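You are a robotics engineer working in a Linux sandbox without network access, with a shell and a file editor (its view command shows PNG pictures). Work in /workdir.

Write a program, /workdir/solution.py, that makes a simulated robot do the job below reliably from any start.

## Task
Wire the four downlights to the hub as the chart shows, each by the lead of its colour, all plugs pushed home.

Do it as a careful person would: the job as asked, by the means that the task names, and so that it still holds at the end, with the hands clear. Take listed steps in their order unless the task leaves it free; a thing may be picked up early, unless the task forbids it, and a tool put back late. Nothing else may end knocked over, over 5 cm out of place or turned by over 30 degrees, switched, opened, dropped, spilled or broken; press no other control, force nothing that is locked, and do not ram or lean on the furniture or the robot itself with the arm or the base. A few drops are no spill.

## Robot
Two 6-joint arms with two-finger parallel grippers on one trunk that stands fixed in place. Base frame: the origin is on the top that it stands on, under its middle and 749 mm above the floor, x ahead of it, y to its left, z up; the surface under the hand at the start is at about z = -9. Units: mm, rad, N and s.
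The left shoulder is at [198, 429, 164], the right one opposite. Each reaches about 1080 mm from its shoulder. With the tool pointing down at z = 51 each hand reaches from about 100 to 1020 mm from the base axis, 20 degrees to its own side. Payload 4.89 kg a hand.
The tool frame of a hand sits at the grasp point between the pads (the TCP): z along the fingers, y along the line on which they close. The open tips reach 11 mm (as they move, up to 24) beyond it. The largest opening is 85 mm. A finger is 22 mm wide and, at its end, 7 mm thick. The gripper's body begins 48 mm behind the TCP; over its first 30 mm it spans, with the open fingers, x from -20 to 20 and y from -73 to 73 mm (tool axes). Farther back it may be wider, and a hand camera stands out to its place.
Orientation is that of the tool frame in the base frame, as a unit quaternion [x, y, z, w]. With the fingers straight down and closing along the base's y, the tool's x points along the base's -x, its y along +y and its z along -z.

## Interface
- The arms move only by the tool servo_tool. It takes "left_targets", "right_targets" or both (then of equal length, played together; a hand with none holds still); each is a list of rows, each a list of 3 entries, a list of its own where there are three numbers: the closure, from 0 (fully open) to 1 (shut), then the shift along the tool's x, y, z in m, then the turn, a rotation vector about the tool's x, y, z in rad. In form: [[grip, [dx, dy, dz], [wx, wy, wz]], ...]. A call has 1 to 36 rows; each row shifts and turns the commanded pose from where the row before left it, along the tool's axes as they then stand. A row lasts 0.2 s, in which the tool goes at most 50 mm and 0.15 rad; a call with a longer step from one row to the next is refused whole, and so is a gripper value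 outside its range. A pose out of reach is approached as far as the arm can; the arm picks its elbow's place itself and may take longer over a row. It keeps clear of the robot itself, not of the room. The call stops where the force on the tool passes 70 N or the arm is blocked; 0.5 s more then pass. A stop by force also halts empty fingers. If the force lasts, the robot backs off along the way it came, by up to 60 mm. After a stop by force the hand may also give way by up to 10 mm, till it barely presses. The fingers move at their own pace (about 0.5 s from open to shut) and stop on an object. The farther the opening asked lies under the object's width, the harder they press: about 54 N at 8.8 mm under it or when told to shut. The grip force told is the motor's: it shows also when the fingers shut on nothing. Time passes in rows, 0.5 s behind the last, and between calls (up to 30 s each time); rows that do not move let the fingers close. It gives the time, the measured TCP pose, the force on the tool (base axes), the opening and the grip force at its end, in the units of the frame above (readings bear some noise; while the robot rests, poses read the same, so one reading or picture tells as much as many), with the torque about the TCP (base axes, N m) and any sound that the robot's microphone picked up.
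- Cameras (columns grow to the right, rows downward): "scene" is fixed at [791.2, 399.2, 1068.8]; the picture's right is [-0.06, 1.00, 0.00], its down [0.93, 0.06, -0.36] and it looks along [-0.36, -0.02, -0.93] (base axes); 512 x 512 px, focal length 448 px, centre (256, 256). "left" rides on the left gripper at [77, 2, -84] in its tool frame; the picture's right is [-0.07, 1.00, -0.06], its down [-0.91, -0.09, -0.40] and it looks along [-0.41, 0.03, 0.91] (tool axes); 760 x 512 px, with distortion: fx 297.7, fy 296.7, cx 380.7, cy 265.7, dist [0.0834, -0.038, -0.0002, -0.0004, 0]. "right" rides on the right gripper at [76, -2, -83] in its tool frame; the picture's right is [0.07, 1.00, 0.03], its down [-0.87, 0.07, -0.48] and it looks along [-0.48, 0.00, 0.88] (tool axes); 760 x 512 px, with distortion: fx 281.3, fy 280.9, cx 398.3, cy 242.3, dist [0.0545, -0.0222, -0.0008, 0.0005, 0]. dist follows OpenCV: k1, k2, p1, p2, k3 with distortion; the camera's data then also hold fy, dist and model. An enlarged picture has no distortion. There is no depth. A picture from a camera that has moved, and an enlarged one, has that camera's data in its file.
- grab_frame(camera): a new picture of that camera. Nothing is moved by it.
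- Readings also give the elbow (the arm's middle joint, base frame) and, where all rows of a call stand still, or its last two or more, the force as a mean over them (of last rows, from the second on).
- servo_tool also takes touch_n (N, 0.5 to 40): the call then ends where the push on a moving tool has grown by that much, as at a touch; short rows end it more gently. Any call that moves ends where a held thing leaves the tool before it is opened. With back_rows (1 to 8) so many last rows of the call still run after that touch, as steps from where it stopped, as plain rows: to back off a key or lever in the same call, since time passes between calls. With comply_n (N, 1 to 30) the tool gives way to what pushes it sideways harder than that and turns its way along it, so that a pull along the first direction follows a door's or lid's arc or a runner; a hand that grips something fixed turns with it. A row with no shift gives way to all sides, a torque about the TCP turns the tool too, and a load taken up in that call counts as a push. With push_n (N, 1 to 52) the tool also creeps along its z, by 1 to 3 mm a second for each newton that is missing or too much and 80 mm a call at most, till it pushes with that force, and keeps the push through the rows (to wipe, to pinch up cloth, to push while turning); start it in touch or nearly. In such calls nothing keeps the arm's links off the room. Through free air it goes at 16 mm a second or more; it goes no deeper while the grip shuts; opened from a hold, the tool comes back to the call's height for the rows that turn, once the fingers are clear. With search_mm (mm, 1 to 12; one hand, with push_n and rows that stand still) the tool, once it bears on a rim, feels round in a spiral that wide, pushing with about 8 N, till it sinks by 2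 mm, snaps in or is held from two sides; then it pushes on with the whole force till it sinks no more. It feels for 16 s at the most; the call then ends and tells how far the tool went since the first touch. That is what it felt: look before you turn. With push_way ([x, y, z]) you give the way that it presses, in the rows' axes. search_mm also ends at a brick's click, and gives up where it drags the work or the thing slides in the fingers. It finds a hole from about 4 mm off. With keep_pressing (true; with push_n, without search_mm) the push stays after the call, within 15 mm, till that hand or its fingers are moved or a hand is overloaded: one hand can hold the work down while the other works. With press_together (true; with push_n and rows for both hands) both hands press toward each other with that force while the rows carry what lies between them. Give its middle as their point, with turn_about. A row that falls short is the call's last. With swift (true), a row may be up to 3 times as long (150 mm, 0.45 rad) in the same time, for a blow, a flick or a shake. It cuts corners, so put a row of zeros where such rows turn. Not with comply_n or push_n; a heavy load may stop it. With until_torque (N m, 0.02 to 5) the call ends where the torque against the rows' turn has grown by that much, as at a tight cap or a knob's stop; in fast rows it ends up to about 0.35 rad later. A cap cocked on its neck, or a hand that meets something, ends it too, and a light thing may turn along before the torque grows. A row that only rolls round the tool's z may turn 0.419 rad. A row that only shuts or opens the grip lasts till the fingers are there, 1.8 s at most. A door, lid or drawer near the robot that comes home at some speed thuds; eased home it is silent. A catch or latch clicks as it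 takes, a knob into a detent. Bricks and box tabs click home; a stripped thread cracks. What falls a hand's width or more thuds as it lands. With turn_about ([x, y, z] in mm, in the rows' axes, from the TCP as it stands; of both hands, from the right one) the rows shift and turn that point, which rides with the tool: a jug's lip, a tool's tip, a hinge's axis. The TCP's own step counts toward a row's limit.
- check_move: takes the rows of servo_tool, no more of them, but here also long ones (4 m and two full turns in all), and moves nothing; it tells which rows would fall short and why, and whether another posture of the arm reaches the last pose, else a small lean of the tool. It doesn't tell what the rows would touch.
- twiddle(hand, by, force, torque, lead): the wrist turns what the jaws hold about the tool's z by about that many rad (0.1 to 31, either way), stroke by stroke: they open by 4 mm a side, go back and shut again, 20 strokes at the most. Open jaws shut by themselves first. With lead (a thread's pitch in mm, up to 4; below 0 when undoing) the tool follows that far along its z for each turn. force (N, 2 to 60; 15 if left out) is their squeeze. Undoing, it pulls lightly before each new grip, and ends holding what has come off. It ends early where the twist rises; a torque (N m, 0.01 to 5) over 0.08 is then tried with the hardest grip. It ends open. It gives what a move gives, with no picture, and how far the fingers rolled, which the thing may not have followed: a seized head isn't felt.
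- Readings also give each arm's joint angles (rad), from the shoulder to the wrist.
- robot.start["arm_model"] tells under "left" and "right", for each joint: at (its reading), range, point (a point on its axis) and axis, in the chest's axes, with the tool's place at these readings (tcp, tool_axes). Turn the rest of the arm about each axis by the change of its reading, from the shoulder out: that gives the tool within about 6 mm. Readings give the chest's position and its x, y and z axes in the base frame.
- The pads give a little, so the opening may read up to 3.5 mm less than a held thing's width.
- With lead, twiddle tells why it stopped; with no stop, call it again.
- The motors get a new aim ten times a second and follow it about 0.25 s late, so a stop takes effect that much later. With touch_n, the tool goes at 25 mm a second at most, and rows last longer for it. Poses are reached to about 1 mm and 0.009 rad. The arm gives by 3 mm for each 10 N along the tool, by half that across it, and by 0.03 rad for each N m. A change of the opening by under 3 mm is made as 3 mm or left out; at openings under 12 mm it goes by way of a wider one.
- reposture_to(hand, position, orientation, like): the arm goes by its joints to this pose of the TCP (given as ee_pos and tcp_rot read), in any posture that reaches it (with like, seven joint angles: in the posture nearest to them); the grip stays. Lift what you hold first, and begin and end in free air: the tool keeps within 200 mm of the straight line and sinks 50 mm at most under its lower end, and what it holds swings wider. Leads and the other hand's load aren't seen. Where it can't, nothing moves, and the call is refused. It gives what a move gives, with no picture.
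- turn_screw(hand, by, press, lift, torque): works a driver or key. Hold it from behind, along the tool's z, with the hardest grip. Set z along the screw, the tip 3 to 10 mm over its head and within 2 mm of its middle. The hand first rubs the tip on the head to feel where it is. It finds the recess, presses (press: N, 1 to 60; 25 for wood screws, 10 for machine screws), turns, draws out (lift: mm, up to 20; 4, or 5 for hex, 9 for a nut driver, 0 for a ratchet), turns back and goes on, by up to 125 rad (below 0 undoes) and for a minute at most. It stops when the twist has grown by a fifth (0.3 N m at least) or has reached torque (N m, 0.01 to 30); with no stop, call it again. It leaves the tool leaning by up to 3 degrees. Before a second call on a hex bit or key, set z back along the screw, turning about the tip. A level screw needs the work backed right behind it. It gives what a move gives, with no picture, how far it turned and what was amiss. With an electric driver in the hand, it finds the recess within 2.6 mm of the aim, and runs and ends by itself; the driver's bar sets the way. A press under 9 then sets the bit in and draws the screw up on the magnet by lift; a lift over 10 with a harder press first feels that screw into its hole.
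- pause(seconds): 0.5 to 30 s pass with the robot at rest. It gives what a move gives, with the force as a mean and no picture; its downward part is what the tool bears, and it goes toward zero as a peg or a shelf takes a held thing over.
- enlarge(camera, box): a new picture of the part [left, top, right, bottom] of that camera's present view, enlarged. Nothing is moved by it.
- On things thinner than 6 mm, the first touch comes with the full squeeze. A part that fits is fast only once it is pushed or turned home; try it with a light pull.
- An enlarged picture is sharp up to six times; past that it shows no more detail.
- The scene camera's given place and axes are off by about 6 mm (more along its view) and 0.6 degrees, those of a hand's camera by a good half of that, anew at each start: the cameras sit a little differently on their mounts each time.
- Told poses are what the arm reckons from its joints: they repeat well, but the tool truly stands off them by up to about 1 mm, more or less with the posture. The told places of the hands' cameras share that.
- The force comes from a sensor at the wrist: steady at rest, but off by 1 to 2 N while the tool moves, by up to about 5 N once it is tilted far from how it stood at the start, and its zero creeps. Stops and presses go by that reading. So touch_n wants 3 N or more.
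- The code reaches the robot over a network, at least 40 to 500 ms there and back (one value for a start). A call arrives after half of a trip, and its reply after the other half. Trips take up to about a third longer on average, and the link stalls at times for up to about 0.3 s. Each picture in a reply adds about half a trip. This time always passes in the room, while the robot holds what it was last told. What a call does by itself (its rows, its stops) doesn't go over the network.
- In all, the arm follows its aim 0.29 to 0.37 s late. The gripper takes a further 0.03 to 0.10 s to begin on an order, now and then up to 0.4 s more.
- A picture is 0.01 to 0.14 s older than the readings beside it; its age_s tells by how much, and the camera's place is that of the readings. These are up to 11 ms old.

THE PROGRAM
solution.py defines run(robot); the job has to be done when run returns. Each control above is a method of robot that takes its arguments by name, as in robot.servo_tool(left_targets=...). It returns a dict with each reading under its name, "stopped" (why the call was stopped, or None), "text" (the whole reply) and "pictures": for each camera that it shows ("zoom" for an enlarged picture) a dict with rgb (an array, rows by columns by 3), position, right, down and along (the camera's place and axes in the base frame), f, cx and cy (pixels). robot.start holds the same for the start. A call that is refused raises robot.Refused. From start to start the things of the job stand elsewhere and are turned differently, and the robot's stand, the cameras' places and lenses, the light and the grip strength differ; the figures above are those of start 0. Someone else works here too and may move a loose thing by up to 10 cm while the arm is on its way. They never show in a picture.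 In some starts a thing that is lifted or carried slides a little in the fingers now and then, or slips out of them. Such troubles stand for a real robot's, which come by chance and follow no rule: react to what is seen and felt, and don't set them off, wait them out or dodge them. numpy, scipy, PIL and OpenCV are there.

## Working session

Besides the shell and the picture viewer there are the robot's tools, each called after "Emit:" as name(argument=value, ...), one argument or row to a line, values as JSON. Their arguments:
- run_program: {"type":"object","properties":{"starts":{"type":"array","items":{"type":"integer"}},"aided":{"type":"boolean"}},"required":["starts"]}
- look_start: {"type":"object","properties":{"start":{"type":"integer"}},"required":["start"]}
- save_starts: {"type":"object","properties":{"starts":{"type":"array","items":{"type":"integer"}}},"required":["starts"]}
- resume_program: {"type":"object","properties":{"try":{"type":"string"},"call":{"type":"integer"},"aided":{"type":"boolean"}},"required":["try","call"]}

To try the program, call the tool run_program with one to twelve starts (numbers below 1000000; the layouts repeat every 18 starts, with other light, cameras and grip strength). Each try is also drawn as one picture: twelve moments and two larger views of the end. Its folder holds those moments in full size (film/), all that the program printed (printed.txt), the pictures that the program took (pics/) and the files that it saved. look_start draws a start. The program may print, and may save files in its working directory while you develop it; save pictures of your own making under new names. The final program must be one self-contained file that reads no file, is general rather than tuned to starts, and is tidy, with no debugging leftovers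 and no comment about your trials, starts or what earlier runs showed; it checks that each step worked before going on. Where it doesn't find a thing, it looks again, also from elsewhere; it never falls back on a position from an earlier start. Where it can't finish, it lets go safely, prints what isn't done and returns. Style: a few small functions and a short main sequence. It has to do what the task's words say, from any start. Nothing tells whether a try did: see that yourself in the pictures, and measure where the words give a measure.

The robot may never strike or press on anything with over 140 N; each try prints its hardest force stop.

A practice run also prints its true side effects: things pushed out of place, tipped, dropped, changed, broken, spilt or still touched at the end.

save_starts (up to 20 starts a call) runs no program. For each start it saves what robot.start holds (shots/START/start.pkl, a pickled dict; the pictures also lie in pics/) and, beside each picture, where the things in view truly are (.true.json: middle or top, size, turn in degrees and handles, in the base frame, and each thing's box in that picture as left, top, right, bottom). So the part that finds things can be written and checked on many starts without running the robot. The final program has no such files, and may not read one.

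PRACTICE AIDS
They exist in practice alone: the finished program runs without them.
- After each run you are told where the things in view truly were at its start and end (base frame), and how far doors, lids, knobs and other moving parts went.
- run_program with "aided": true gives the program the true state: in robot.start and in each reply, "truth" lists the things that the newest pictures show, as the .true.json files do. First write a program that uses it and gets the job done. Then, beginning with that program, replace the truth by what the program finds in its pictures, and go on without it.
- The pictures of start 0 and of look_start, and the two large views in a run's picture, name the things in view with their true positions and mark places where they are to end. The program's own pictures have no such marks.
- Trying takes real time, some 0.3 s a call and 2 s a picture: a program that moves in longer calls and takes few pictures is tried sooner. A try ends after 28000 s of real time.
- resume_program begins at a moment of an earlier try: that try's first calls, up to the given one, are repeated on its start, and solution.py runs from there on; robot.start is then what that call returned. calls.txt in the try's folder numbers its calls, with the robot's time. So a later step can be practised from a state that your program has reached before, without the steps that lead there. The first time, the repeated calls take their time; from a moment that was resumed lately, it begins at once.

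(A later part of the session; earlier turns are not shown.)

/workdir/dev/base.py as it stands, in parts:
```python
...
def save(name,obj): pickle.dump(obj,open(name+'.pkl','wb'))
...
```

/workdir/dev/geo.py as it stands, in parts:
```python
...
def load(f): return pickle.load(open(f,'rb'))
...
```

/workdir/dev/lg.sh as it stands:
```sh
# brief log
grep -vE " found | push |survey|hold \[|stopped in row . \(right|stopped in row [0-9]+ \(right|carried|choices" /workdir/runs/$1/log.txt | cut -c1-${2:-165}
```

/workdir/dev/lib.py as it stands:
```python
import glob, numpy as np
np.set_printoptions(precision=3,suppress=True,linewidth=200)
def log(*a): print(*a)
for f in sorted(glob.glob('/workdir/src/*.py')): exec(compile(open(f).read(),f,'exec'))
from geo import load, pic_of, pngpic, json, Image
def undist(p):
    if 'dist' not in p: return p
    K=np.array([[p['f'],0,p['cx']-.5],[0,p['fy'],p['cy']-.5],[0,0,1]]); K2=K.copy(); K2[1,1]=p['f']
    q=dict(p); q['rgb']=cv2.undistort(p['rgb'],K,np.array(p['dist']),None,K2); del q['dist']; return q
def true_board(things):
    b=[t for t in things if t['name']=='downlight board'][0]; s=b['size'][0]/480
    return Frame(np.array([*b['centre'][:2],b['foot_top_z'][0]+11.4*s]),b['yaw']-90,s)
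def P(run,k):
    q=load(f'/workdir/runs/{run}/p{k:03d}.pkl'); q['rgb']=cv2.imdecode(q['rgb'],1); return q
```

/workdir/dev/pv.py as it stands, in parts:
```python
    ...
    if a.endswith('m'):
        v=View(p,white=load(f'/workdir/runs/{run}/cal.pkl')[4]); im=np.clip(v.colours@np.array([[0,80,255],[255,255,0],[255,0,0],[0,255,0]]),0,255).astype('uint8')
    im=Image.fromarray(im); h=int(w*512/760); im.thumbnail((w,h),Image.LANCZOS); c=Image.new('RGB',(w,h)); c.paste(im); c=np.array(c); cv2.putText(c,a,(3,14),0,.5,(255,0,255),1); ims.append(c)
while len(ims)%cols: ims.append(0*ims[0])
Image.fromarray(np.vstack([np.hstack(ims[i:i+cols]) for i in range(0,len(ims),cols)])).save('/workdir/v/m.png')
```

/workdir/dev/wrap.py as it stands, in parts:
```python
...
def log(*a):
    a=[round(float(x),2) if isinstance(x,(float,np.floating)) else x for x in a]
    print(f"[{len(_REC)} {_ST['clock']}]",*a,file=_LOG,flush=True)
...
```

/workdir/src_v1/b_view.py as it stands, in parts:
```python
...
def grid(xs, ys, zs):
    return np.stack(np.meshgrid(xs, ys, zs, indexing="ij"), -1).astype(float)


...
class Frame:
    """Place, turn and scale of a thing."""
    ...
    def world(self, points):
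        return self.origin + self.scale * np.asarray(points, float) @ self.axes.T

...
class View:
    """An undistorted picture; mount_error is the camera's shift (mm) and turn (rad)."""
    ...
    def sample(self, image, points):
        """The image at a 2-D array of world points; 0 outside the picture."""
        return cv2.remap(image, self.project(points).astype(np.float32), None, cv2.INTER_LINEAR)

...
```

Emit:
run_program(
  starts=[0,1,2,3,5,6,7,8,13,16,17,4],
  aided=true,
)

```text
start 0: the program ran to its end; ended at 654 s after 406 calls; force stops 0; side effects: none; picture: runs/013_start0/film.png
truly, at the start (base frame, mm): blue lead middle [519.0, 339.0, 5.0]; blue plug middle [656.0, 216.0, 9.0], turned -7.0 degrees; blue plug middle [362.0, 432.0, 9.0], turned 166.0 degrees; yellow lead middle [544.0, 409.0, 5.0]; yellow plug middle [681.0, 290.0, 9.0], turned -52.0 degrees; yellow plug middle [418.0, 544.0, 9.0], turned -116.0 degrees; red lead middle [574.0, 416.0, 4.0]; red plug middle [654.0, 268.0, 10.0], turned 103.0 degrees; red plug middle [435.0, 462.0, 9.0], turned 173.0 degrees; green lead middle [472.0, 343.0, 5.0]; green plug middle [604.0, 217.0, 9.0], turned 164.0 degrees; green plug middle [341.0, 471.0, 9.0], turned 9.0 degrees; wiring chart middle [325.0, 11.0, 122.0], turned 138.0 degrees; downlight board middle [463.0, 307.0, 22.0], turned 136.0 degrees
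truly, at the end (base frame, mm): blue lead middle [523.0, 290.0, 18.0]; blue plug middle [527.0, 195.0, 29.0], turned 170.0 degrees; blue plug middle [480.0, 242.0, 29.0], turned -58.0 degrees; yellow lead middle [568.0, 275.0, 18.0]; yellow plug middle [584.0, 138.0, 29.0], turned 35.0 degrees; yellow plug middle [455.0, 269.0, 29.0], turned 69.0 degrees; red lead middle [415.0, 426.0, 14.0]; red plug middle [428.0, 294.0, 29.0], turned -120.0 degrees; red plug middle [299.0, 424.0, 29.0], turned 115.0 degrees; green lead middle [455.0, 375.0, 17.0]; green plug middle [404.0, 320.0, 30.0], turned -22.0 degrees; green plug middle [355.0, 367.0, 29.0], turned -26.0 degrees; downlight board middle [458.0, 298.0, 22.0], turned 135.0 degrees; wiring chart middle [325.0, 11.0, 122.0], turned 138.0 degrees
Trying again: something is in the way of the blue plug
Trying again: the yellow plug didn't go into socket A
Trying again: the yellow plug didn't go into socket A
All eight plugs are home.

start 1: the program ran to its end; ended at 515 s after 286 calls; force stops 0; side effects: dl yellow a on the floor; dl yellow b on the floor; picture: runs/013_start1/film.png
truly, at the start (base frame, mm): blue lead middle [544.0, 332.0, 8.0]; blue plug middle [658.0, 211.0, 11.0], turned 51.0 degrees; blue plug middle [413.0, 443.0, 11.0], turned 19.0 degrees; yellow lead middle [544.0, 354.0, 12.0]; yellow plug middle [688.0, 287.0, 11.0], turned -128.0 degrees; yellow plug middle [466.0, 515.0, 11.0], turned 90.0 degrees; red lead middle [559.0, 347.0, 8.0]; red plug middle [697.0, 253.0, 11.0], turned 63.0 degrees; red plug middle [432.0, 483.0, 11.0], turned -32.0 degrees; green lead middle [482.0, 348.0, 8.0]; green plug middle [565.0, 195.0, 11.0], turned -95.0 degrees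; green plug middle [315.0, 413.0, 11.0], turned 21.0 degrees; wiring chart middle [272.0, 10.0, 120.0], turned 130.0 degrees; downlight board middle [467.0, 290.0, 26.0], turned 134.0 degrees
truly, at the end (base frame, mm): blue lead middle [528.0, 274.0, 23.0]; blue plug middle [544.0, 175.0, 34.0], turned -47.0 degrees; blue plug middle [493.0, 230.0, 34.0], turned -135.0 degrees; yellow lead middle [718.0, 423.0, -744.0]; yellow plug middle [865.0, 358.0, -742.0], turned 61.0 degrees; yellow plug middle [704.0, 573.0, -742.0], turned 176.0 degrees; red lead middle [441.0, 393.0, 22.0]; red plug middle [437.0, 289.0, 34.0], turned -76.0 degrees; red plug middle [298.0, 440.0, 34.0], turned -99.0 degrees; green lead middle [446.0, 430.0, 19.0]; green plug middle [409.0, 319.0, 33.0], turned -115.0 degrees; green plug middle [358.0, 375.0, 33.0], turned -37.0 degrees; downlight board middle [471.0, 293.0, 26.0], turned 133.0 degrees
Trying again: the blue plug has to be taken anew
Trying again: something is in the way of the blue plug
Trying again: the plug didn't get to its socket
Trying again: something is in the way of the blue plug
Trying again: something is in the way of the blue plug
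Trying again: the blue plug has to be taken anew
Trying again: the red plug has to be taken anew
Trying again: no loose plug is to be seen
Trying again: no loose plug is to be seen
Trying again: no loose plug is to be seen
Trying again: no loose plug is to be seen
Trying again: no loose plug is to be seen
Trying again: no loose plug is to be seen
Trying again: no loose plug is to be seen
Trying again: no loose plug is to be seen
Trying again: no loose plug is to be seen
Trying again: no loose plug is to be seen
Trying again: no loose plug is to be seen
Not done: no plug is home in A, 2.

start 2: the program ran to its end; ended at 495 s after 257 calls; force stops 0; side effects: none; picture: runs/013_start2/film.png
truly, at the start (base frame, mm): blue lead middle [581.0, 293.0, 10.0]; blue plug middle [682.0, 130.0, 11.0], turned -63.0 degrees; blue plug middle [498.0, 452.0, 11.0], turned -68.0 degrees; yellow lead middle [612.0, 384.0, 9.0]; yellow plug middle [752.0, 251.0, 11.0], turned -34.0 degrees; yellow plug middle [492.0, 535.0, 11.0], turned -63.0 degrees; red lead middle [609.0, 347.0, 8.0]; red plug middle [736.0, 209.0, 11.0], turned -18.0 degrees; red plug middle [487.0, 496.0, 11.0], turned -35.0 degrees; green lead middle [521.0, 296.0, 8.0]; green plug middle [669.0, 178.0, 11.0], turned -60.0 degrees; green plug middle [413.0, 438.0, 11.0], turned -113.0 degrees; wiring chart middle [296.0, 67.0, 120.0], turned 137.0 degrees; downlight board middle [524.0, 282.0, 26.0], turned 132.0 degrees
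truly, at the end (base frame, mm): blue lead middle [593.0, 263.0, 23.0]; blue plug middle [598.0, 161.0, 33.0], turned -78.0 degrees; blue plug middle [548.0, 216.0, 34.0], turned -122.0 degrees; yellow lead middle [649.0, 237.0, 25.0]; yellow plug middle [659.0, 95.0, 34.0], turned 40.0 degrees; yellow plug middle [520.0, 246.0, 34.0], turned -146.0 degrees; red lead middle [495.0, 409.0, 23.0]; red plug middle [494.0, 277.0, 34.0], turned -138.0 degrees; red plug middle [355.0, 427.0, 33.0], turned 93.0 degrees; green lead middle [533.0, 365.0, 21.0]; green plug middle [466.0, 306.0, 34.0], turned -133.0 degrees; green plug middle [415.0, 362.0, 33.0], turned 49.0 degrees; downlight board middle [527.0, 279.0, 26.0], turned 132.0 degrees
All eight plugs are home.

start 3: the program ran to its end; ended at 519 s after 258 calls; force stops 0; side effects: none; picture: runs/013_start3/film.png
truly, at the start (base frame, mm): blue lead middle [550.0, 322.0, 14.0]; blue plug middle [691.0, 222.0, 17.0], turned 115.0 degrees; blue plug middle [393.0, 392.0, 17.0], turned 171.0 degrees; yellow lead middle [562.0, 403.0, 14.0]; yellow plug middle [699.0, 295.0, 17.0], turned 98.0 degrees; yellow plug middle [437.0, 538.0, 17.0], turned 152.0 degrees; red lead middle [576.0, 341.0, 14.0]; red plug middle [730.0, 230.0, 17.0], turned 105.0 degrees; red plug middle [434.0, 464.0, 17.0], turned 178.0 degrees; green lead middle [504.0, 329.0, 14.0]; green plug middle [620.0, 186.0, 17.0], turned 172.0 degrees; green plug middle [367.0, 452.0, 17.0], turned 156.0 degrees; wiring chart middle [307.0, 47.0, 130.0], turned 148.0 degrees; downlight board middle [503.0, 286.0, 32.0], turned 139.0 degrees
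truly, at the end (base frame, mm): blue lead middle [574.0, 280.0, 25.0]; blue plug middle [583.0, 182.0, 39.0], turned 141.0 degrees; blue plug middle [530.0, 228.0, 39.0], turned -150.0 degrees; yellow lead middle [635.0, 251.0, 25.0]; yellow plug middle [646.0, 126.0, 39.0], turned -154.0 degrees; yellow plug middle [502.0, 253.0, 39.0], turned -116.0 degrees; red lead middle [463.0, 407.0, 24.0]; red plug middle [473.0, 278.0, 39.0], turned -119.0 degrees; red plug middle [329.0, 405.0, 39.0], turned 102.0 degrees; green lead middle [497.0, 363.0, 25.0]; green plug middle [445.0, 303.0, 39.0], turned -41.0 degrees; green plug middle [392.0, 350.0, 38.0], turned -19.0 degrees; downlight board middle [504.0, 285.0, 32.0], turned 139.0 degrees
All eight plugs are home.

start 5: the program ran to its end; ended at 793 s after 382 calls; force stops 0; side effects: none; picture: runs/013_start5/film.png
truly, at the start (base frame, mm): blue lead middle [533.0, 271.0, 15.0]; blue plug middle [637.0, 150.0, 18.0], turned 108.0 degrees; blue plug middle [433.0, 386.0, 18.0], turned -164.0 degrees; yellow lead middle [564.0, 335.0, 15.0]; yellow plug middle [680.0, 201.0, 18.0], turned 108.0 degrees; yellow plug middle [461.0, 490.0, 18.0], turned 102.0 degrees; red lead middle [559.0, 310.0, 15.0]; red plug middle [640.0, 182.0, 18.0], turned 112.0 degrees; red plug middle [449.0, 451.0, 18.0], turned 132.0 degrees; green lead middle [498.0, 262.0, 15.0]; green plug middle [572.0, 100.0, 18.0], turned 128.0 degrees; green plug middle [367.0, 379.0, 18.0], turned 131.0 degrees; wiring chart middle [298.0, 2.0, 123.0], turned 132.0 degrees; downlight board middle [472.0, 241.0, 32.0], turned 127.0 degrees
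truly, at the end (base frame, mm): blue lead middle [537.0, 231.0, 29.0]; blue plug middle [556.0, 150.0, 39.0], turned -163.0 degrees; blue plug middle [521.0, 209.0, 39.0], turned 12.0 degrees; yellow lead middle [606.0, 216.0, 28.0]; yellow plug middle [597.0, 76.0, 40.0], turned 8.0 degrees; yellow plug middle [502.0, 242.0, 39.0], turned 127.0 degrees; red lead middle [519.0, 389.0, 34.0]; red plug middle [484.0, 275.0, 39.0], turned -112.0 degrees; red plug middle [390.0, 441.0, 39.0], turned -62.0 degrees; green lead middle [526.0, 404.0, 28.0]; green plug middle [465.0, 308.0, 39.0], turned 161.0 degrees; green plug middle [431.0, 369.0, 39.0], turned 98.0 degrees; downlight board middle [515.0, 271.0, 32.0], turned 120.0 degrees; wiring chart middle [298.0, 2.0, 123.0], turned 132.0 degrees
Trying again: something is in the way of the blue plug
Trying again: something is in the way of the blue plug
Trying again: something is in the way of the blue plug
Trying again: the blue plug has to be taken anew
Trying again: something is in the way of the blue plug
Trying again: the plug didn't get to its socket
Trying again: the board has been moved
Trying again: the plug didn't get to its socket
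Trying again: the yellow plug can't be made out
Trying again: the yellow plug can't be made out
Trying again: the yellow plug can't be made out
Trying again: the yellow plug can't be made out
Trying again: the yellow plug can't be made out
Trying again: the yellow plug can't be made out
Trying again: the yellow plug can't be made out
Not done: no plug is home in A, 2.

start 6: the program ran to its end; ended at 619 s after 318 calls; force stops 0; side effects: none; picture: runs/013_start6/film.png
truly, at the start (base frame, mm): blue lead middle [611.0, 402.0, 9.0]; blue plug middle [757.0, 275.0, 12.0], turned -39.0 degrees; blue plug middle [459.0, 523.0, 12.0], turned -33.0 degrees; yellow lead middle [610.0, 469.0, 11.0]; yellow plug middle [775.0, 380.0, 12.0], turned -62.0 degrees; yellow plug middle [482.0, 609.0, 12.0], turned -86.0 degrees; red lead middle [631.0, 439.0, 9.0]; red plug middle [762.0, 308.0, 12.0], turned -92.0 degrees; red plug middle [476.0, 548.0, 12.0], turned -71.0 degrees; green lead middle [575.0, 429.0, 11.0]; green plug middle [668.0, 295.0, 12.0], turned -142.0 degrees; green plug middle [410.0, 484.0, 12.0], turned -146.0 degrees; wiring chart middle [410.0, 55.0, 116.0], turned 137.0 degrees; downlight board middle [543.0, 354.0, 27.0], turned 140.0 degrees
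truly, at the end (base frame, mm): blue lead middle [679.0, 351.0, 21.0]; blue plug middle [631.0, 256.0, 35.0], turned -143.0 degrees; blue plug middle [575.0, 307.0, 34.0], turned 56.0 degrees; yellow lead middle [677.0, 337.0, 28.0]; yellow plug middle [697.0, 197.0, 35.0], turned 46.0 degrees; yellow plug middle [545.0, 334.0, 35.0], turned 68.0 degrees; red lead middle [507.0, 494.0, 24.0]; red plug middle [516.0, 361.0, 34.0], turned -135.0 degrees; red plug middle [365.0, 499.0, 35.0], turned 79.0 degrees; green lead middle [493.0, 506.0, 22.0]; green plug middle [486.0, 388.0, 34.0], turned -108.0 degrees; green plug middle [430.0, 440.0, 34.0], turned 72.0 degrees; downlight board middle [549.0, 368.0, 27.0], turned 138.0 degrees; wiring chart middle [410.0, 55.0, 116.0], turned 137.0 degrees
Trying again: something is in the way of the blue plug
Trying again: the blue plug has to be taken anew
Trying again: the plug didn't get to its socket
Trying again: the board has been moved
All eight plugs are home.

start 7: the program ran to its end; ended at 639 s after 352 calls; force stops 0; side effects: none; picture: runs/013_start7/film.png
truly, at the start (base frame, mm): blue lead middle [537.0, 278.0, 6.0]; blue plug middle [677.0, 159.0, 9.0], turned 96.0 degrees; blue plug middle [412.0, 407.0, 9.0], turned -179.0 degrees; yellow lead middle [552.0, 367.0, 6.0]; yellow plug middle [676.0, 248.0, 9.0], turned 150.0 degrees; yellow plug middle [428.0, 491.0, 9.0], turned 127.0 degrees; red lead middle [541.0, 308.0, 6.0]; red plug middle [684.0, 195.0, 9.0], turned 146.0 degrees; red plug middle [418.0, 442.0, 9.0], turned 152.0 degrees; green lead middle [476.0, 289.0, 6.0]; green plug middle [557.0, 140.0, 9.0], turned 42.0 degrees; green plug middle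 [327.0, 392.0, 9.0], turned 130.0 degrees; downlight board middle [469.0, 259.0, 23.0], turned 135.0 degrees; wiring chart middle [242.0, 53.0, 123.0], turned 126.0 degrees
truly, at the end (base frame, mm): blue lead middle [519.0, 290.0, 12.0]; blue plug middle [542.0, 154.0, 30.0], turned -118.0 degrees; blue plug middle [409.0, 431.0, 10.0], turned 141.0 degrees; yellow lead middle [578.0, 233.0, 17.0]; yellow plug middle [599.0, 96.0, 30.0], turned 29.0 degrees; yellow plug middle [465.0, 228.0, 30.0], turned 166.0 degrees; red lead middle [500.0, 318.0, 13.0]; red plug middle [440.0, 254.0, 30.0], turned -179.0 degrees; red plug middle [417.0, 445.0, 9.0], turned -132.0 degrees; green lead middle [450.0, 386.0, 16.0]; green plug middle [414.0, 281.0, 30.0], turned -100.0 degrees; green plug middle [364.0, 330.0, 30.0], turned -35.0 degrees; downlight board middle [470.0, 259.0, 23.0], turned 135.0 degrees
Trying again: the green plug has to be taken anew
Trying again: something is in the way of the blue plug
Trying again: something is in the way of the blue plug
Trying again: something is in the way of the blue plug
Trying again: something is in the way of the blue plug
Trying again: something is in the way of the blue plug
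Trying again: something is in the way of the blue plug
Trying again: something is in the way of the blue plug
Trying again: something is in the way of the red plug
Trying again: something is in the way of the red plug
Trying again: something is in the way of the red plug
Trying again: something is in the way of the red plug
Trying again: something is in the way of the red plug
Trying again: something is in the way of the red plug
Trying again: something is in the way of the blue plug
Trying again: something is in the way of the red plug
Trying again: something is in the way of the red plug
Trying again: something is in the way of the blue plug
Not done: no plug is home in 1, D.

start 8: the program ran to its end; ended at 572 s after 303 calls; force stops 0; side effects: none; picture: runs/013_start8/film.png
truly, at the start (base frame, mm): blue lead middle [536.0, 408.0, 16.0]; blue plug middle [680.0, 282.0, 18.0], turned -45.0 degrees; blue plug middle [368.0, 490.0, 18.0], turned -145.0 degrees; yellow lead middle [561.0, 476.0, 16.0]; yellow plug middle [709.0, 358.0, 18.0], turned 18.0 degrees; yellow plug middle [426.0, 612.0, 18.0], turned -23.0 degrees; red lead middle [531.0, 434.0, 18.0]; red plug middle [687.0, 336.0, 18.0], turned 113.0 degrees; red plug middle [421.0, 585.0, 18.0], turned -155.0 degrees; green lead middle [493.0, 410.0, 15.0]; green plug middle [599.0, 306.0, 18.0], turned 88.0 degrees; green plug middle [378.0, 551.0, 18.0], turned -101.0 degrees; wiring chart middle [227.0, 111.0, 132.0], turned 160.0 degrees; downlight board middle [476.0, 378.0, 33.0], turned 136.0 degrees
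truly, at the end (base frame, mm): blue lead middle [615.0, 341.0, 26.0]; blue plug middle [557.0, 266.0, 40.0], turned -53.0 degrees; blue plug middle [504.0, 315.0, 40.0], turned -34.0 degrees; yellow lead middle [602.0, 346.0, 32.0]; yellow plug middle [618.0, 207.0, 40.0], turned 31.0 degrees; yellow plug middle [477.0, 341.0, 40.0], turned 29.0 degrees; red lead middle [447.0, 489.0, 27.0]; red plug middle [448.0, 367.0, 40.0], turned -173.0 degrees; red plug middle [308.0, 502.0, 40.0], turned 91.0 degrees; green lead middle [465.0, 491.0, 27.0]; green plug middle [421.0, 394.0, 40.0], turned -55.0 degrees; green plug middle [369.0, 443.0, 40.0], turned 34.0 degrees; downlight board middle [480.0, 373.0, 33.0], turned 136.0 degrees
Trying again: something is in the way of the green plug
Trying again: something is in the way of the green plug
Trying again: the green plug has to be taken anew
Trying again: something is in the way of the green plug
Trying again: the green plug has to be taken anew
Trying again: something is in the way of the green plug
All eight plugs are home.

start 13: the program ran to its end; ended at 472 s after 265 calls; force stops 0; side effects: none; picture: runs/013_start13/film.png
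truly, at the start (base frame, mm): blue lead middle [617.0, 366.0, 14.0]; blue plug middle [751.0, 235.0, 16.0], turned 107.0 degrees; blue plug middle [471.0, 457.0, 17.0], turned -169.0 degrees; yellow lead middle [631.0, 404.0, 13.0]; yellow plug middle [778.0, 297.0, 16.0], turned 153.0 degrees; yellow plug middle [506.0, 534.0, 16.0], turned 155.0 degrees; red lead middle [623.0, 369.0, 16.0]; red plug middle [771.0, 252.0, 16.0], turned -152.0 degrees; red plug middle [504.0, 501.0, 18.0], turned 143.0 degrees; green lead middle [563.0, 345.0, 13.0]; green plug middle [638.0, 198.0, 16.0], turned 116.0 degrees; green plug middle [440.0, 468.0, 16.0], turned -176.0 degrees; wiring chart middle [316.0, 59.0, 128.0], turned 127.0 degrees; downlight board middle [546.0, 301.0, 30.0], turned 140.0 degrees
truly, at the end (base frame, mm): blue lead middle [681.0, 280.0, 22.0]; blue plug middle [628.0, 199.0, 37.0], turned -126.0 degrees; blue plug middle [573.0, 245.0, 37.0], turned 43.0 degrees; yellow lead middle [659.0, 282.0, 29.0]; yellow plug middle [691.0, 146.0, 38.0], turned 83.0 degrees; yellow plug middle [545.0, 270.0, 37.0], turned 78.0 degrees; red lead middle [509.0, 409.0, 27.0]; red plug middle [516.0, 294.0, 37.0], turned -163.0 degrees; red plug middle [369.0, 419.0, 37.0], turned 139.0 degrees; green lead middle [517.0, 425.0, 22.0]; green plug middle [487.0, 318.0, 37.0], turned -52.0 degrees; green plug middle [433.0, 365.0, 37.0], turned 32.0 degrees; downlight board middle [547.0, 301.0, 30.0], turned 140.0 degrees
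Trying again: something is in the way of the green plug
All eight plugs are home.

start 16: the program ran to its end; ended at 648 s after 332 calls; force stops 0; side effects: none; picture: runs/013_start16/film.png
truly, at the start (base frame, mm): blue lead middle [551.0, 348.0, 13.0]; blue plug middle [673.0, 216.0, 16.0], turned -7.0 degrees; blue plug middle [406.0, 450.0, 16.0], turned -139.0 degrees; yellow lead middle [558.0, 425.0, 13.0]; yellow plug middle [695.0, 292.0, 16.0], turned -28.0 degrees; yellow plug middle [435.0, 569.0, 16.0], turned -83.0 degrees; red lead middle [559.0, 380.0, 13.0]; red plug middle [693.0, 242.0, 16.0], turned -60.0 degrees; red plug middle [417.0, 509.0, 16.0], turned -48.0 degrees; green lead middle [535.0, 417.0, 16.0]; green plug middle [575.0, 259.0, 16.0], turned -139.0 degrees; green plug middle [378.0, 475.0, 16.0], turned -175.0 degrees; wiring chart middle [277.0, 49.0, 124.0], turned 123.0 degrees; downlight board middle [471.0, 309.0, 30.0], turned 135.0 degrees
truly, at the end (base frame, mm): blue lead middle [588.0, 299.0, 23.0]; blue plug middle [548.0, 197.0, 37.0], turned -83.0 degrees; blue plug middle [496.0, 249.0, 37.0], turned 13.0 degrees; yellow lead middle [600.0, 275.0, 30.0]; yellow plug middle [608.0, 137.0, 38.0], turned -141.0 degrees; yellow plug middle [469.0, 276.0, 38.0], turned -141.0 degrees; red lead middle [442.0, 432.0, 29.0]; red plug middle [442.0, 303.0, 37.0], turned -137.0 degrees; red plug middle [303.0, 441.0, 37.0], turned 52.0 degrees; green lead middle [455.0, 434.0, 24.0]; green plug middle [415.0, 330.0, 37.0], turned -107.0 degrees; green plug middle [363.0, 381.0, 37.0], turned 55.0 degrees; downlight board middle [474.0, 308.0, 30.0], turned 135.0 degrees
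Trying again: the yellow plug didn't go into socket 2
All eight plugs are home.

start 17: the program ran to its end; ended at 634 s after 350 calls; force stops 0; side effects: none; picture: runs/013_start17/film.png
truly, at the start (base frame, mm): blue lead middle [564.0, 247.0, 18.0]; blue plug middle [696.0, 141.0, 19.0], turned -161.0 degrees; blue plug middle [497.0, 374.0, 19.0], turned 173.0 degrees; yellow lead middle [616.0, 328.0, 17.0]; yellow plug middle [760.0, 201.0, 19.0], turned -18.0 degrees; yellow plug middle [512.0, 481.0, 19.0], turned -69.0 degrees; red lead middle [602.0, 286.0, 17.0]; red plug middle [754.0, 175.0, 19.0], turned -11.0 degrees; red plug middle [499.0, 439.0, 19.0], turned -109.0 degrees; green lead middle [535.0, 264.0, 16.0]; green plug middle [627.0, 109.0, 19.0], turned -79.0 degrees; green plug middle [401.0, 387.0, 19.0], turned -118.0 degrees; wiring chart middle [288.0, -2.0, 129.0], turned 119.0 degrees; downlight board middle [525.0, 239.0, 35.0], turned 129.0 degrees
truly, at the end (base frame, mm): blue lead middle [597.0, 272.0, 23.0]; blue plug middle [591.0, 115.0, 42.0], turned -115.0 degrees; blue plug middle [487.0, 419.0, 19.0], turned -92.0 degrees; yellow lead middle [648.0, 187.0, 31.0]; yellow plug middle [649.0, 45.0, 42.0], turned 19.0 degrees; yellow plug middle [517.0, 206.0, 42.0], turned -134.0 degrees; red lead middle [570.0, 306.0, 24.0]; red plug middle [493.0, 238.0, 42.0], turned -156.0 degrees; red plug middle [493.0, 442.0, 19.0], turned -87.0 degrees; green lead middle [527.0, 353.0, 28.0]; green plug middle [465.0, 269.0, 42.0], turned -54.0 degrees; green plug middle [416.0, 329.0, 42.0], turned -49.0 degrees; downlight board middle [525.0, 239.0, 35.0], turned 129.0 degrees; wiring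 chart middle [288.0, -2.0, 129.0], turned 119.0 degrees
Trying again: something is in the way of the blue plug
Trying again: something is in the way of the blue plug
Trying again: something is in the way of the blue plug
Trying again: something is in the way of the blue plug
Trying again: something is in the way of the blue plug
Trying again: something is in the way of the blue plug
Trying again: something is in the way of the blue plug
Trying again: something is in the way of the red plug
Trying again: something is in the way of the red plug
Trying again: something is in the way of the red plug
Trying again: something is in the way of the red plug
Trying again: something is in the way of the red plug
Trying again: something is in the way of the red plug
Trying again: something is in the way of the red plug
Trying again: something is in the way of the blue plug
Trying again: something is in the way of the red plug
Trying again: something is in the way of the blue plug
Trying again: something is in the way of the red plug
Not done: no plug is home in 1, D.

start 4: the program ran to its end; ended at 622 s after 344 calls; force stops 0; side effects: none; picture: runs/013_start4/film.png
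truly, at the start (base frame, mm): blue lead middle [493.0, 326.0, 13.0]; blue plug middle [627.0, 242.0, 15.0], turned 159.0 degrees; blue plug middle [350.0, 385.0, 15.0], turned -163.0 degrees; yellow lead middle [545.0, 394.0, 12.0]; yellow plug middle [683.0, 293.0, 15.0], turned 173.0 degrees; yellow plug middle [415.0, 512.0, 15.0], turned -172.0 degrees; red lead middle [543.0, 359.0, 12.0]; red plug middle [665.0, 246.0, 15.0], turned 121.0 degrees; red plug middle [406.0, 446.0, 15.0], turned -162.0 degrees; green lead middle [479.0, 306.0, 12.0]; green plug middle [619.0, 208.0, 15.0], turned -112.0 degrees; green plug middle [361.0, 433.0, 15.0], turned 158.0 degrees; wiring chart middle [269.0, 56.0, 122.0], turned 139.0 degrees; downlight board middle [475.0, 285.0, 28.0], turned 140.0 degrees
truly, at the end (base frame, mm): blue lead middle [585.0, 283.0, 21.0]; blue plug middle [548.0, 183.0, 34.0], turned -91.0 degrees; blue plug middle [496.0, 226.0, 34.0], turned 82.0 degrees; yellow lead middle [572.0, 266.0, 22.0]; yellow plug middle [607.0, 134.0, 35.0], turned 52.0 degrees; yellow plug middle [469.0, 247.0, 35.0], turned 55.0 degrees; red lead middle [426.0, 377.0, 20.0]; red plug middle [441.0, 269.0, 35.0], turned -173.0 degrees; red plug middle [302.0, 382.0, 35.0], turned 141.0 degrees; green lead middle [445.0, 395.0, 21.0]; green plug middle [414.0, 291.0, 35.0], turned -40.0 degrees; green plug middle [362.0, 334.0, 34.0], turned 0.0 degrees; downlight board middle [470.0, 276.0, 28.0], turned 141.0 degrees
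Trying again: the blue plug didn't go into socket B
Trying again: the board has been moved
All eight plugs are home.
```

```bash
cd /workdir; cat > dev/lf.sh <<'E'
# failures with context
grep -vE " found |survey|hold \[|\(right|carried|choices| push " /workdir/runs/$1/log.txt | sed -E 's/\(left hand\): the force on the tool changed.*/touch/; s/ +/ /g' | grep -B${3:-5} FAILED | cut -c1-${2:-140}
E
sh dev/lf.sh 013_start7 | head -40; echo; sh dev/lf.sh 013_start17 | head -14
```

```text
[52 88.0] === plug 4 green
[56 92.4] inspect green [ -21.72 -139.45 5.49] [-128.27 -0.6 -0.49] 0.02 true [-0.31 -0.21 -0.28] tilt 90
[56 92.4] grasp [-20.23 4.55 23.52] [ 0. -30. -10.] 21.4 6.5 False
[58 98.0] down -0.27 [ 0.94 0.3 -0.62 0.29 0.02 -0.19] [1.4 0.9 1.4] 21.4
[59 99.2] gripped 13.3 [ 6.65 0. -31.37] 29.38 [1.4 0.7 1.6]
[63 106.1] FAILED the green plug has to be taken anew
--
[118 212.7] === plug 1 blue
[122 217.7] inspect blue [ 62.48 143.19 5.95] [105.38 -0.53 5.31] 0.04 true [-0.32 -0.31 -0.76] tilt 90
[122 217.7] grasp [-5.13 1.2 23.64] [ 0. -15. 0.] 17.4 3.93 True
[124 222.8] > stopped in row 2 touch
[124 222.8] down 9.19 [ 2.12 -1.25 8.85 -0.01 0.07 0.16] [-0.3 -2. 3.1] 17.6
[125 223.8] FAILED something is in the way of the blue plug
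[127 226.8] === plug 1 blue
[131 231.9] inspect blue [ 61.81 143.82 5.3 ] [104.88 0.1 4.99] 0.03 true [ 0.41 -0.79 -0.09] tilt 90
[131 231.9] grasp [ 0.96 0.94 22.29] [0. 0. 0.] 17.4 6.83 True
[133 237.2] > stopped in row 2 touch
[133 237.2] down 7.58 [ 0.62 -0.92 7.58 0.02 -0.19 0.17] [ 0.1 0.3 -0.2] 17.6
[134 238.1] FAILED something is in the way of the blue plug
[136 241.3] === plug 1 blue
[140 246.3] inspect blue [ 75.37 156.22 7.1 ] [96.41 0.46 6.77] 0.05 true [-0.19 -0.07 -0.95] tilt 88
[140 246.3] grasp [-2.16 3.4 20.21] [0. 0. 0.] 17.4 6.62 True
[142 251.6] > stopped in row 2 touch
[142 251.6] down 7.38 [ 0.62 0.72 7.38 -0.28 0.03 -0.25] [0.9 0. 1.3] 17.6
[143 252.6] FAILED something is in the way of the blue plug
[145 255.9] === plug 1 blue
[149 261.3] inspect blue [ 75.37 156.19 7.01] [96.45 1.18 6.15] 0.05 true [-0.16 -0.06 -0.86] tilt 88
[149 261.3] grasp [-7.42 3.18 20.2 ] [0. 0. 0.] 17.4 8.05 True
[151 266.8] > stopped in row 2 touch
[151 266.8] down 7.58 [ 0.25 -0.44 7.58 0.15 0. 0. ] [-0.1 -0.2 1.5] 17.6
[152 267.7] FAILED something is in the way of the blue plug
[154 271.1] === plug 1 blue
[158 276.2] inspect blue [ 75.22 156.32 6.53] [96.4 0.95 6.08] 0.04 true [-0.32 -0.2 -0.36] tilt 88
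[158 276.2] grasp [-2.35 3.22 20.8 ] [0. 0. 0.] 17.4 10.5 True
[160 281.6] > stopped in row 2 touch
[160 281.6] down 7.58 [ 0.7 0.25 7.58 -0.05 0.11 -0.04] [0.6 0. 1.5] 17.6
[161 282.5] FAILED something is in the way of the blue plug
[163 285.9] === plug 1 blue
[167 291.1] inspect blue [ 75.49 156.38 7.01] [96.52 1.37 6.36] 0.04 true [ 0.27 -0.7 -0.86] tilt 88
[167 291.1] grasp [-7.48 3.25 20.16] [0. 0. 0.] 17.4 12.12 True

[107 195.8] === plug 1 blue
[111 200.6] inspect blue [ 72.81 143.52 4.97] [103.12 -0.37 5.66] 0.04 true [ 0.46 -0.56 0.41] tilt 90
[111 200.6] grasp [ 1.13 2.96 19.8 ] [0. 0. 0.] 18.7 3.32 True
[113 205.6] > stopped in row 2 touch
[113 205.6] down 9.48 [-0.42 -0.08 9.48 -0.21 -0.11 0.04] [0. 0.3 2.3] 18.8
[114 206.6] FAILED something is in the way of the blue plug
[116 209.8] === plug 1 blue
[120 214.9] inspect blue [ 72.96 143.74 5.24] [103.16 -0.52 5.9 ] 0.04 true [ 0.24 -0.34 0.09] tilt 89
[120 214.9] grasp [ 1.18 3.01 19.51] [0. 0. 0.] 18.7 7.31 True
[122 219.9] > stopped in row 2 touch
[122 219.9] down 9.28 [-0.29 0.82 9.28 -0.03 -0.22 0.07] [-0.3 -0.3 1.6] 18.8
[123 220.9] FAILED something is in the way of the blue plug
[125 224.1] === plug 1 blue
[129 228.9] inspect blue [ 72.66 144.09 4.8 ] [103.15 -0.06 5.64] 0.04 true [ 0.31 -0.51 0.59] tilt 89
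```

View /workdir/runs/013_start1/film.png

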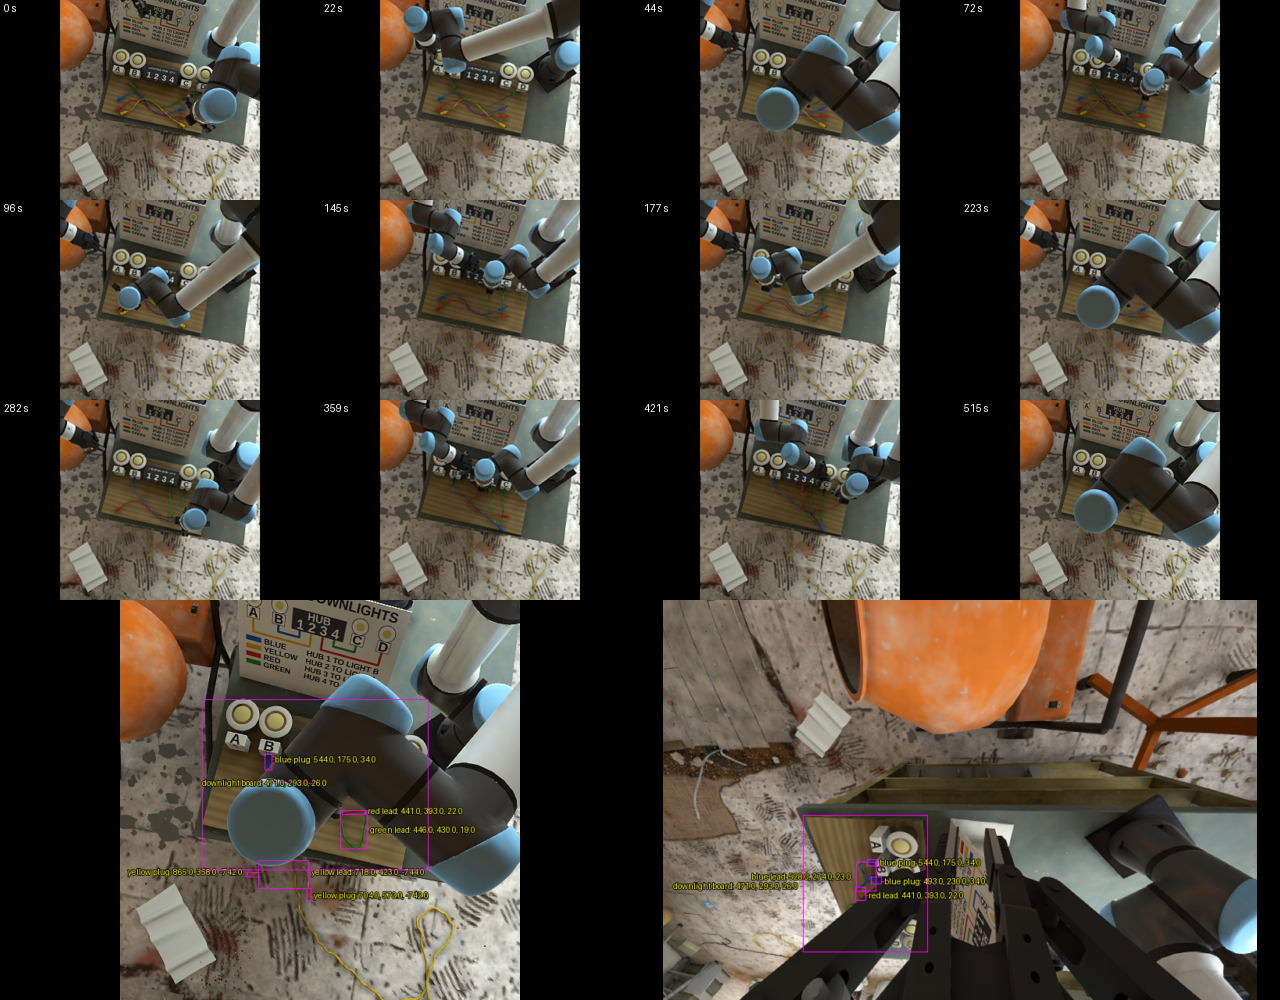

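```bash
cd /workdir && export PYTHONPATH=dev:$PYTHONPATH && cat > dev/ov.py <<'E'
# rectified overviews: ov.py cols run[:i,j,k] ...
import sys,re
from lib import *
cols=int(sys.argv[1]); ims=[]; st=float(sys.argv[2])
for a in sys.argv[3:]:
    run,_,sel=a.partition(':')
    o,yaw,s,e,w=load(f'/workdir/runs/{run}/cal.pkl'); b=Frame(o,yaw,s)
    L=open(f'/workdir/runs/{run}/log.txt').read()
    ks=[int(k) for k in re.findall(r'^\[(\d+) [\d.]+\] survey',L,re.M)]
    for i in ([int(x) for x in sel.split(',')] if sel else range(len(ks))):
        if i>=len(ks): continue
        k=ks[i]; v=View(P(run,k),e,w)
        im=v.sample(cv2.GaussianBlur(v.rgb,(0,0),.35*st),b.world(grid(np.arange(-60,200,st),np.arange(-265,265,st),3)[:,:,0]))
        im=np.ascontiguousarray(np.clip(255*(im/255)**.7,0,255).astype('uint8'))
        m=re.search(r'^\[%d [\d.]+\] === plug (.*)'%k,L,re.M)
        cv2.putText(im,f"{run.split('start')[1]}#{i} {k} {m.group(1) if m else ''}",(3,12),0,.4,(255,255,255),1); ims.append(im)
while len(ims)%cols: ims.append(0*ims[0])
Image.fromarray(np.vstack([np.hstack(ims[i:i+cols]) for i in range(0,len(ims),cols)])).save('/workdir/v/m.png')
E
python dev/ov.py 4 1.5 013_start1:0,2,3,4,5,6,7,8 013_start7:0,1,3,4 013_start17:0,1,2,3 013_start5:0,2,3,9
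```

```text
(no output)
```

View /workdir/v/m.png

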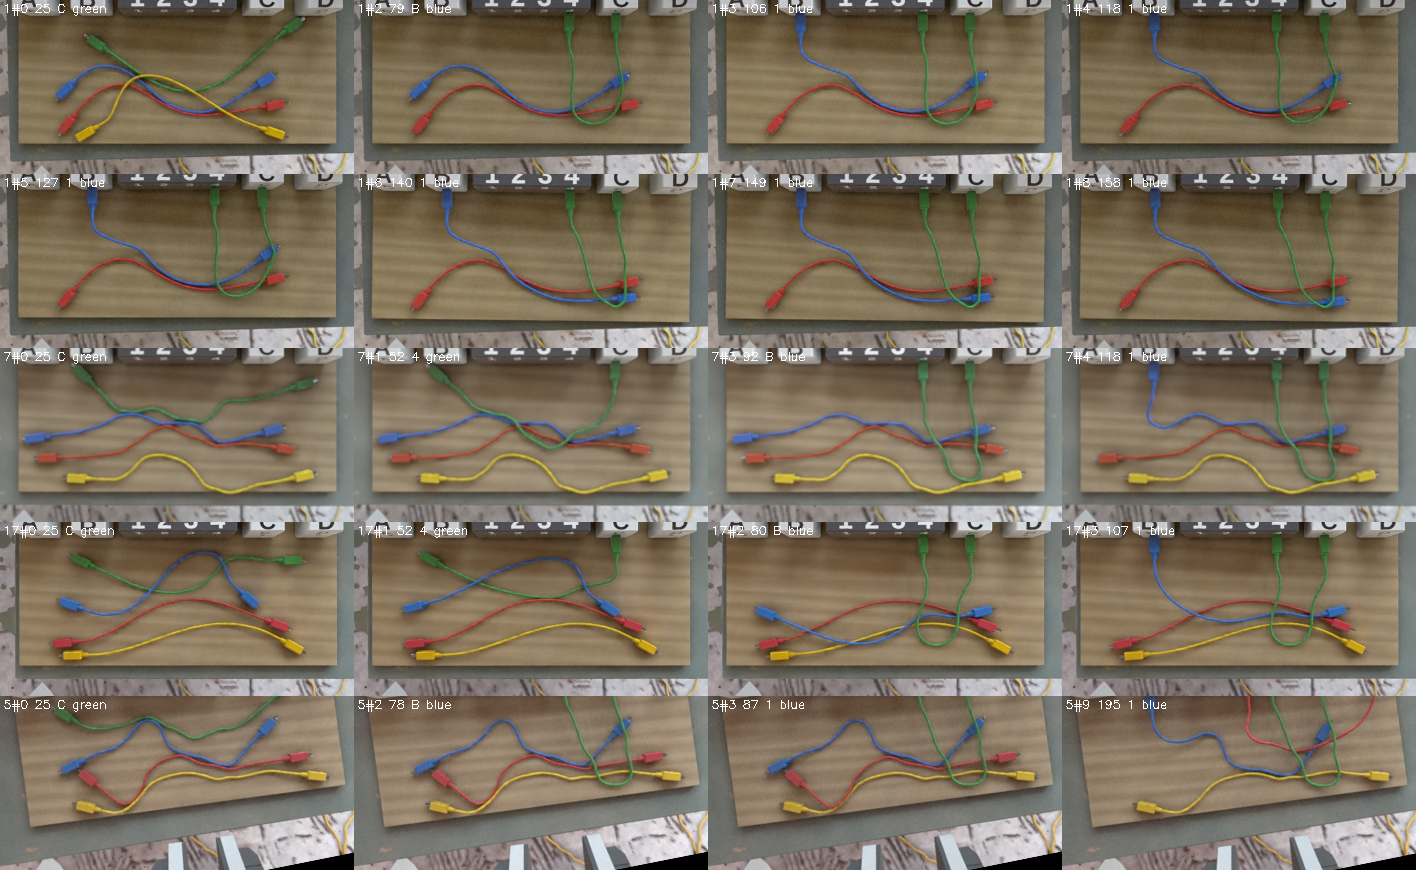

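```bash
cd /workdir && export PYTHONPATH=dev:$PYTHONPATH; f(){ sed -E 's/\(left hand\): the force on the tool changed.*/touch/; s/ +/ /g' runs/$1/log.txt | grep -vE " found |choices|\(right" | cut -c1-135; }; f 013_start0 | grep -m1 -B32 "go into" | tail -33; echo; f 013_start16 | grep -B22 "go into" | head -14; echo;  f 013_start4 | grep -B45 "go into" | grep -A18 "=== plug"
```

```text
[238 438.4] push -4.4 [ 3.22 -0.16 2.9 ] [22.45 -2.13 -0.8 ] 
[239 439.3] push -6.9 [ 3.15 -0.23 2.9 ] [30.8 -1.87 -1.4 ] 
[240 440.2] push -9.4 [ 3.08 -0.16 2.9 ] [36.45 1.49 1.1 ] 
[241 441.1] push -11.9 [ 1.66 -0.27 2.8 ] [37.53 -1.08 0.1 ] 
[242 442.0] push -14.4 [-0.32 -0.38 2.9 ] [42.2 -1.31 -2.3 ] 
[243 442.9] push -16.9 [-0.32 -0.38 2.9 ] [47.16 -0.7 -0.3 ] 
[248 449.4] held yellow [ 10.36 -199.71 39.23] [179.81 -4.26 -0.04] 0.07 [-0.38 0.02 -0.91] slid 1.0 12.4 true [-0.54 -0.44 2.3 ] tilt 
[253 457.7] hold [-11.98 2.21 40. ]
[254 458.7] push 8.1 [ 8.24 -0.05 0.7 ] [ 0.07 0.21 -0.1 ] 
[255 459.6] push 5.6 [ 5.41 0.01 -0.1 ] [ 0.07 0.07 -0.8 ] 
[256 460.5] push 3.1 [3.51 0.26 0.1 ] [ 1.22 0.9 -1. ] 
[257 461.4] push 0.6 [ 2.3 -0.21 0.4 ] [ 5.8 -0.11 1.4 ] 
[258 462.3] push -1.9 [ 2.09 -0.14 0.5 ] [11.08 -1.27 0.7 ] 
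[259 463.2] push -4.4 [ 0.74 -0.18 0.2 ] [14.59 -2.47 -0.4 ] 
[260 464.2] push -6.9 [ 0.03 -0.31 -0. ] [19.9 -2.51 -1.4 ] 
[261 465.1] push -9.4 [-0.11 -0.31 0.1 ] [26.13 -2.2 -1.1 ] 
[262 466.0] push -11.9 [-0.11 -0.31 0.1 ] [32.04 0.02 -1.4 ] 
[263 466.9] push -14.4 [-0.25 -0.31 0.1 ] [40.89 0.62 -1.8 ] 
[264 467.8] push -16.9 [-2.23 -0.27 -0. ] [41.43 -0.66 -0.5 ] 
[269 474.3] held yellow [ 9.86 -200.4 42.29] [179.82 -4.74 -0.04] 0.06 [-0.11 0.08 -0.91] slid 0.93 12.4 true [-0.32 -0.45 2.21] tilt 7
[274 483.0] hold [-12.19 2.43 40.3 ]
[275 483.9] push 8.1 [8.46 0.02 0.6 ] [ 0.22 0.35 -0.1 ] 
[276 484.8] push 5.6 [5.7 0. 0.1] [0.65 0.62 0.1 ] 
[277 485.8] push 3.1 [3.3 0.47 0.5 ] [ 1.06 0.19 -0.5 ] 
[278 486.7] push 0.6 [3.15 0.05 0.4 ] [8.42 0.19 0.3 ] 
[279 487.6] push -1.9 [3.01 0.2 0.6 ] [13.85 -0.69 -0.1 ] 
[280 488.5] push -4.4 [2.8 0.41 0.5 ] [21.34 -0.84 -0.9 ] 
[281 489.4] push -6.9 [2.66 0.41 0.6 ] [27.69 1.66 -1.4 ] 
[282 490.4] push -9.4 [2.45 0.49 0.7 ] [32.9 0.85 0.1 ] 
[283 491.3] push -11.9 [2.24 0.56 0.9 ] [40.67 0.28 -0.9 ] 
[284 492.3] push -14.4 [0.68 0.31 1.3 ] [44.48 -0.22 -1.1 ] 
[285 493.2] push -16.9 [0.61 0.24 1.3 ] [48.66 0.33 0.7 ] 
[293 504.9] FAILED the yellow plug didn't go into socket A

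[210 442.4] carried [ 0.21 -0.21 -0.3 ]
[211 442.4] held yellow [ 9.44 -18.49 44.25] [179.9 1.14 -0.02] 0.01 [0.99 0.25 0.07] slid 1.1 13.2 true [-1.08 -0.69 -0.26] tilt 90
[216 453.4] hold [-10.67 3.35 39.6 ]
[217 454.6] push 8.7 [ 9.63 -0.25 0.27] [ 1.06 -0.36 -1.4 ] 
[218 455.7] push 6.2 [ 8.57 -0.32 0.07] [ 6.71 -1.22 -1.2 ] 
[219 457.0] push 3.7 [ 7.3 -0.31 -0.03] [10.75 0.12 -0.4 ] 
[220 458.2] push 1.2 [5.89 0.4 0.27] [14.71 -0.17 -1.7 ] 
[221 459.4] push -1.3 [5.67 0.47 0.47] [22.2 0.38 -0.6 ] 
[222 460.5] push -3.8 [4.26 0.05 0.67] [24.97 1.85 -1.4 ] 
[223 461.7] push -6.3 [3.69 0.05 0.77] [30.34 2.27 -2.3 ] 
[224 462.9] push -8.8 [3.34 0.12 0.97] [39.25 3.09 -1.4 ] 
[225 464.1] push -11.3 [3.06 0.12 1.17] [45.83 3.29 -2.9 ] 
[230 472.1] held yellow [ 7.05 -18.24 39.5 ] [179.92 1.55 -0.02] 0.01 [0.89 0.13 0.25] slid 1.01 13.2 true [-0.13 0.29 -0.15] tilt 90
[235 482.8] hold [-10.17 5.26 39.6 ]

[25 49.0] === plug B blue
[29 56.2] inspect blue [ 64.45 -146.41 6.18] [-48.27 -0.91 -0.18] 0.03 true [0.38 0.43 0. ] tilt 90
[29 56.2] grasp [-1.69 -0.06 19.26] [344.64 0. 0. ] 26.94 0.0 True
[31 61.7] > stopped in row 2 touch
[31 61.7] down 4.28 [ 0.53 0.71 4.28 -0.09 0.21 -0.14] [0.7 0. 0.8] 26.3
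[32 62.9] gripped 12.0 [ 1.73 -0. -23.1 ] -1.13 [ 0.5 -0.2 -0.6]
[33 69.5] carried [ 0.36 0.04 -0.4 ]
[34 69.5] held blue [ 3.39 -120.49 42.56] [179.98 -5.15 0.17] 0.02 [ 5.81 0.23 -1.8 ] slid 5.99 12.0 true [ 2.35 -0.08 1.21] tilt 89
[39 78.9] hold [-10.73 4.59 40.8 ]
[40 79.9] push 7.9 [9.7 0.14 0.17] [ 4.44 -0.33 0.1 ] 
[41 81.0] push 5.4 [7.56 0.05 1.47] [6.66 0.61 3.3 ] 
[42 82.0] push 2.9 [6.5 0.08 1.67] [10.99 0.57 1. ] 
[43 83.0] push 0.4 [5.86 0.06 1.67] [17.25 0.71 0. ] 
[44 84.0] push -2.1 [5.37 0.18 1.87] [23.61 -0.36 -0.7 ] 
[45 85.1] push -4.6 [4.95 0.22 2.07] [31.75 0.18 0.3 ] 
[46 86.1] push -7.1 [4.73 0.16 2.27] [37.13 2.32 -0.1 ] 
[47 87.1] push -9.6 [3.83 0.32 1.97] [40.89 -0.01 -2.1 ] 
[48 88.2] push -12.1 [ 0.38 -0.08 1.87] [38.31 -1.9 -1. ] 
[49 89.2] push -14.6 [-0.05 -0.18 1.97] [47.03 -0.49 -1.4 ] 
```

```bash
cd /workdir && cat runs/013_*/log.txt | grep carried | sed -E 's/.*carried \[//; s/\]//' | python -c "
import sys,numpy as np
a=np.loadtxt(sys.stdin); print(np.percentile(np.linalg.norm(a,axis=1),[10,50,90,99]))"; grep -h "survey" runs/013_start5/log.txt runs/013_start6/log.txt | sed -E 's/ +/ /g; s/True/T/g' | awk '{m=0; for(i=8;i<=NF;i++){gsub(/[][]/,"",$i); if(($i+0)^2>m) m=($i+0)^2}; if(m>4) print}'; cat runs/013_*/log.txt | grep -E " > " | sed -E 's/^\[[^]]*\] +//; s/row [0-9]+/row/' | cut -c1-110 | sort | uniq -c | sort -rn
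```

```text
[0.33006126 0.67712106 1.06044675 1.2097083 ]
[218 466.2] survey [ T T False False 22.79 15.27 33.43 14.6 
[203 405.9] survey [ T T T T  3.04 12.98 6.81 12.89 18.47 12.71 22.1 12.61
[252 491.6] survey [ T T T T  0.77 -4.06 0.37 -4.05 -1.01 -3.94 -1.38 -3.88
    102 > stopped in row (right hand): the force on the tool changed by as much as was asked; the commanded pose now l
     90 > heard: snap
     68 > stopped in row (left hand): the force on the tool changed by as much as was asked; the commanded pose now li
     12 > stopped in row (left hand): the force on the tool changed by as much as was asked; the commanded pose now l
      2 > right hand out of reach, approached as far as the arm can: row (row 5: joint 3 at its end (1 is at the shoul
      1 > right hand out of reach, approached as far as the arm can: row (row 6: joint 3 at its end (1 is at the shoul
      1 > heard: thud, thud
```

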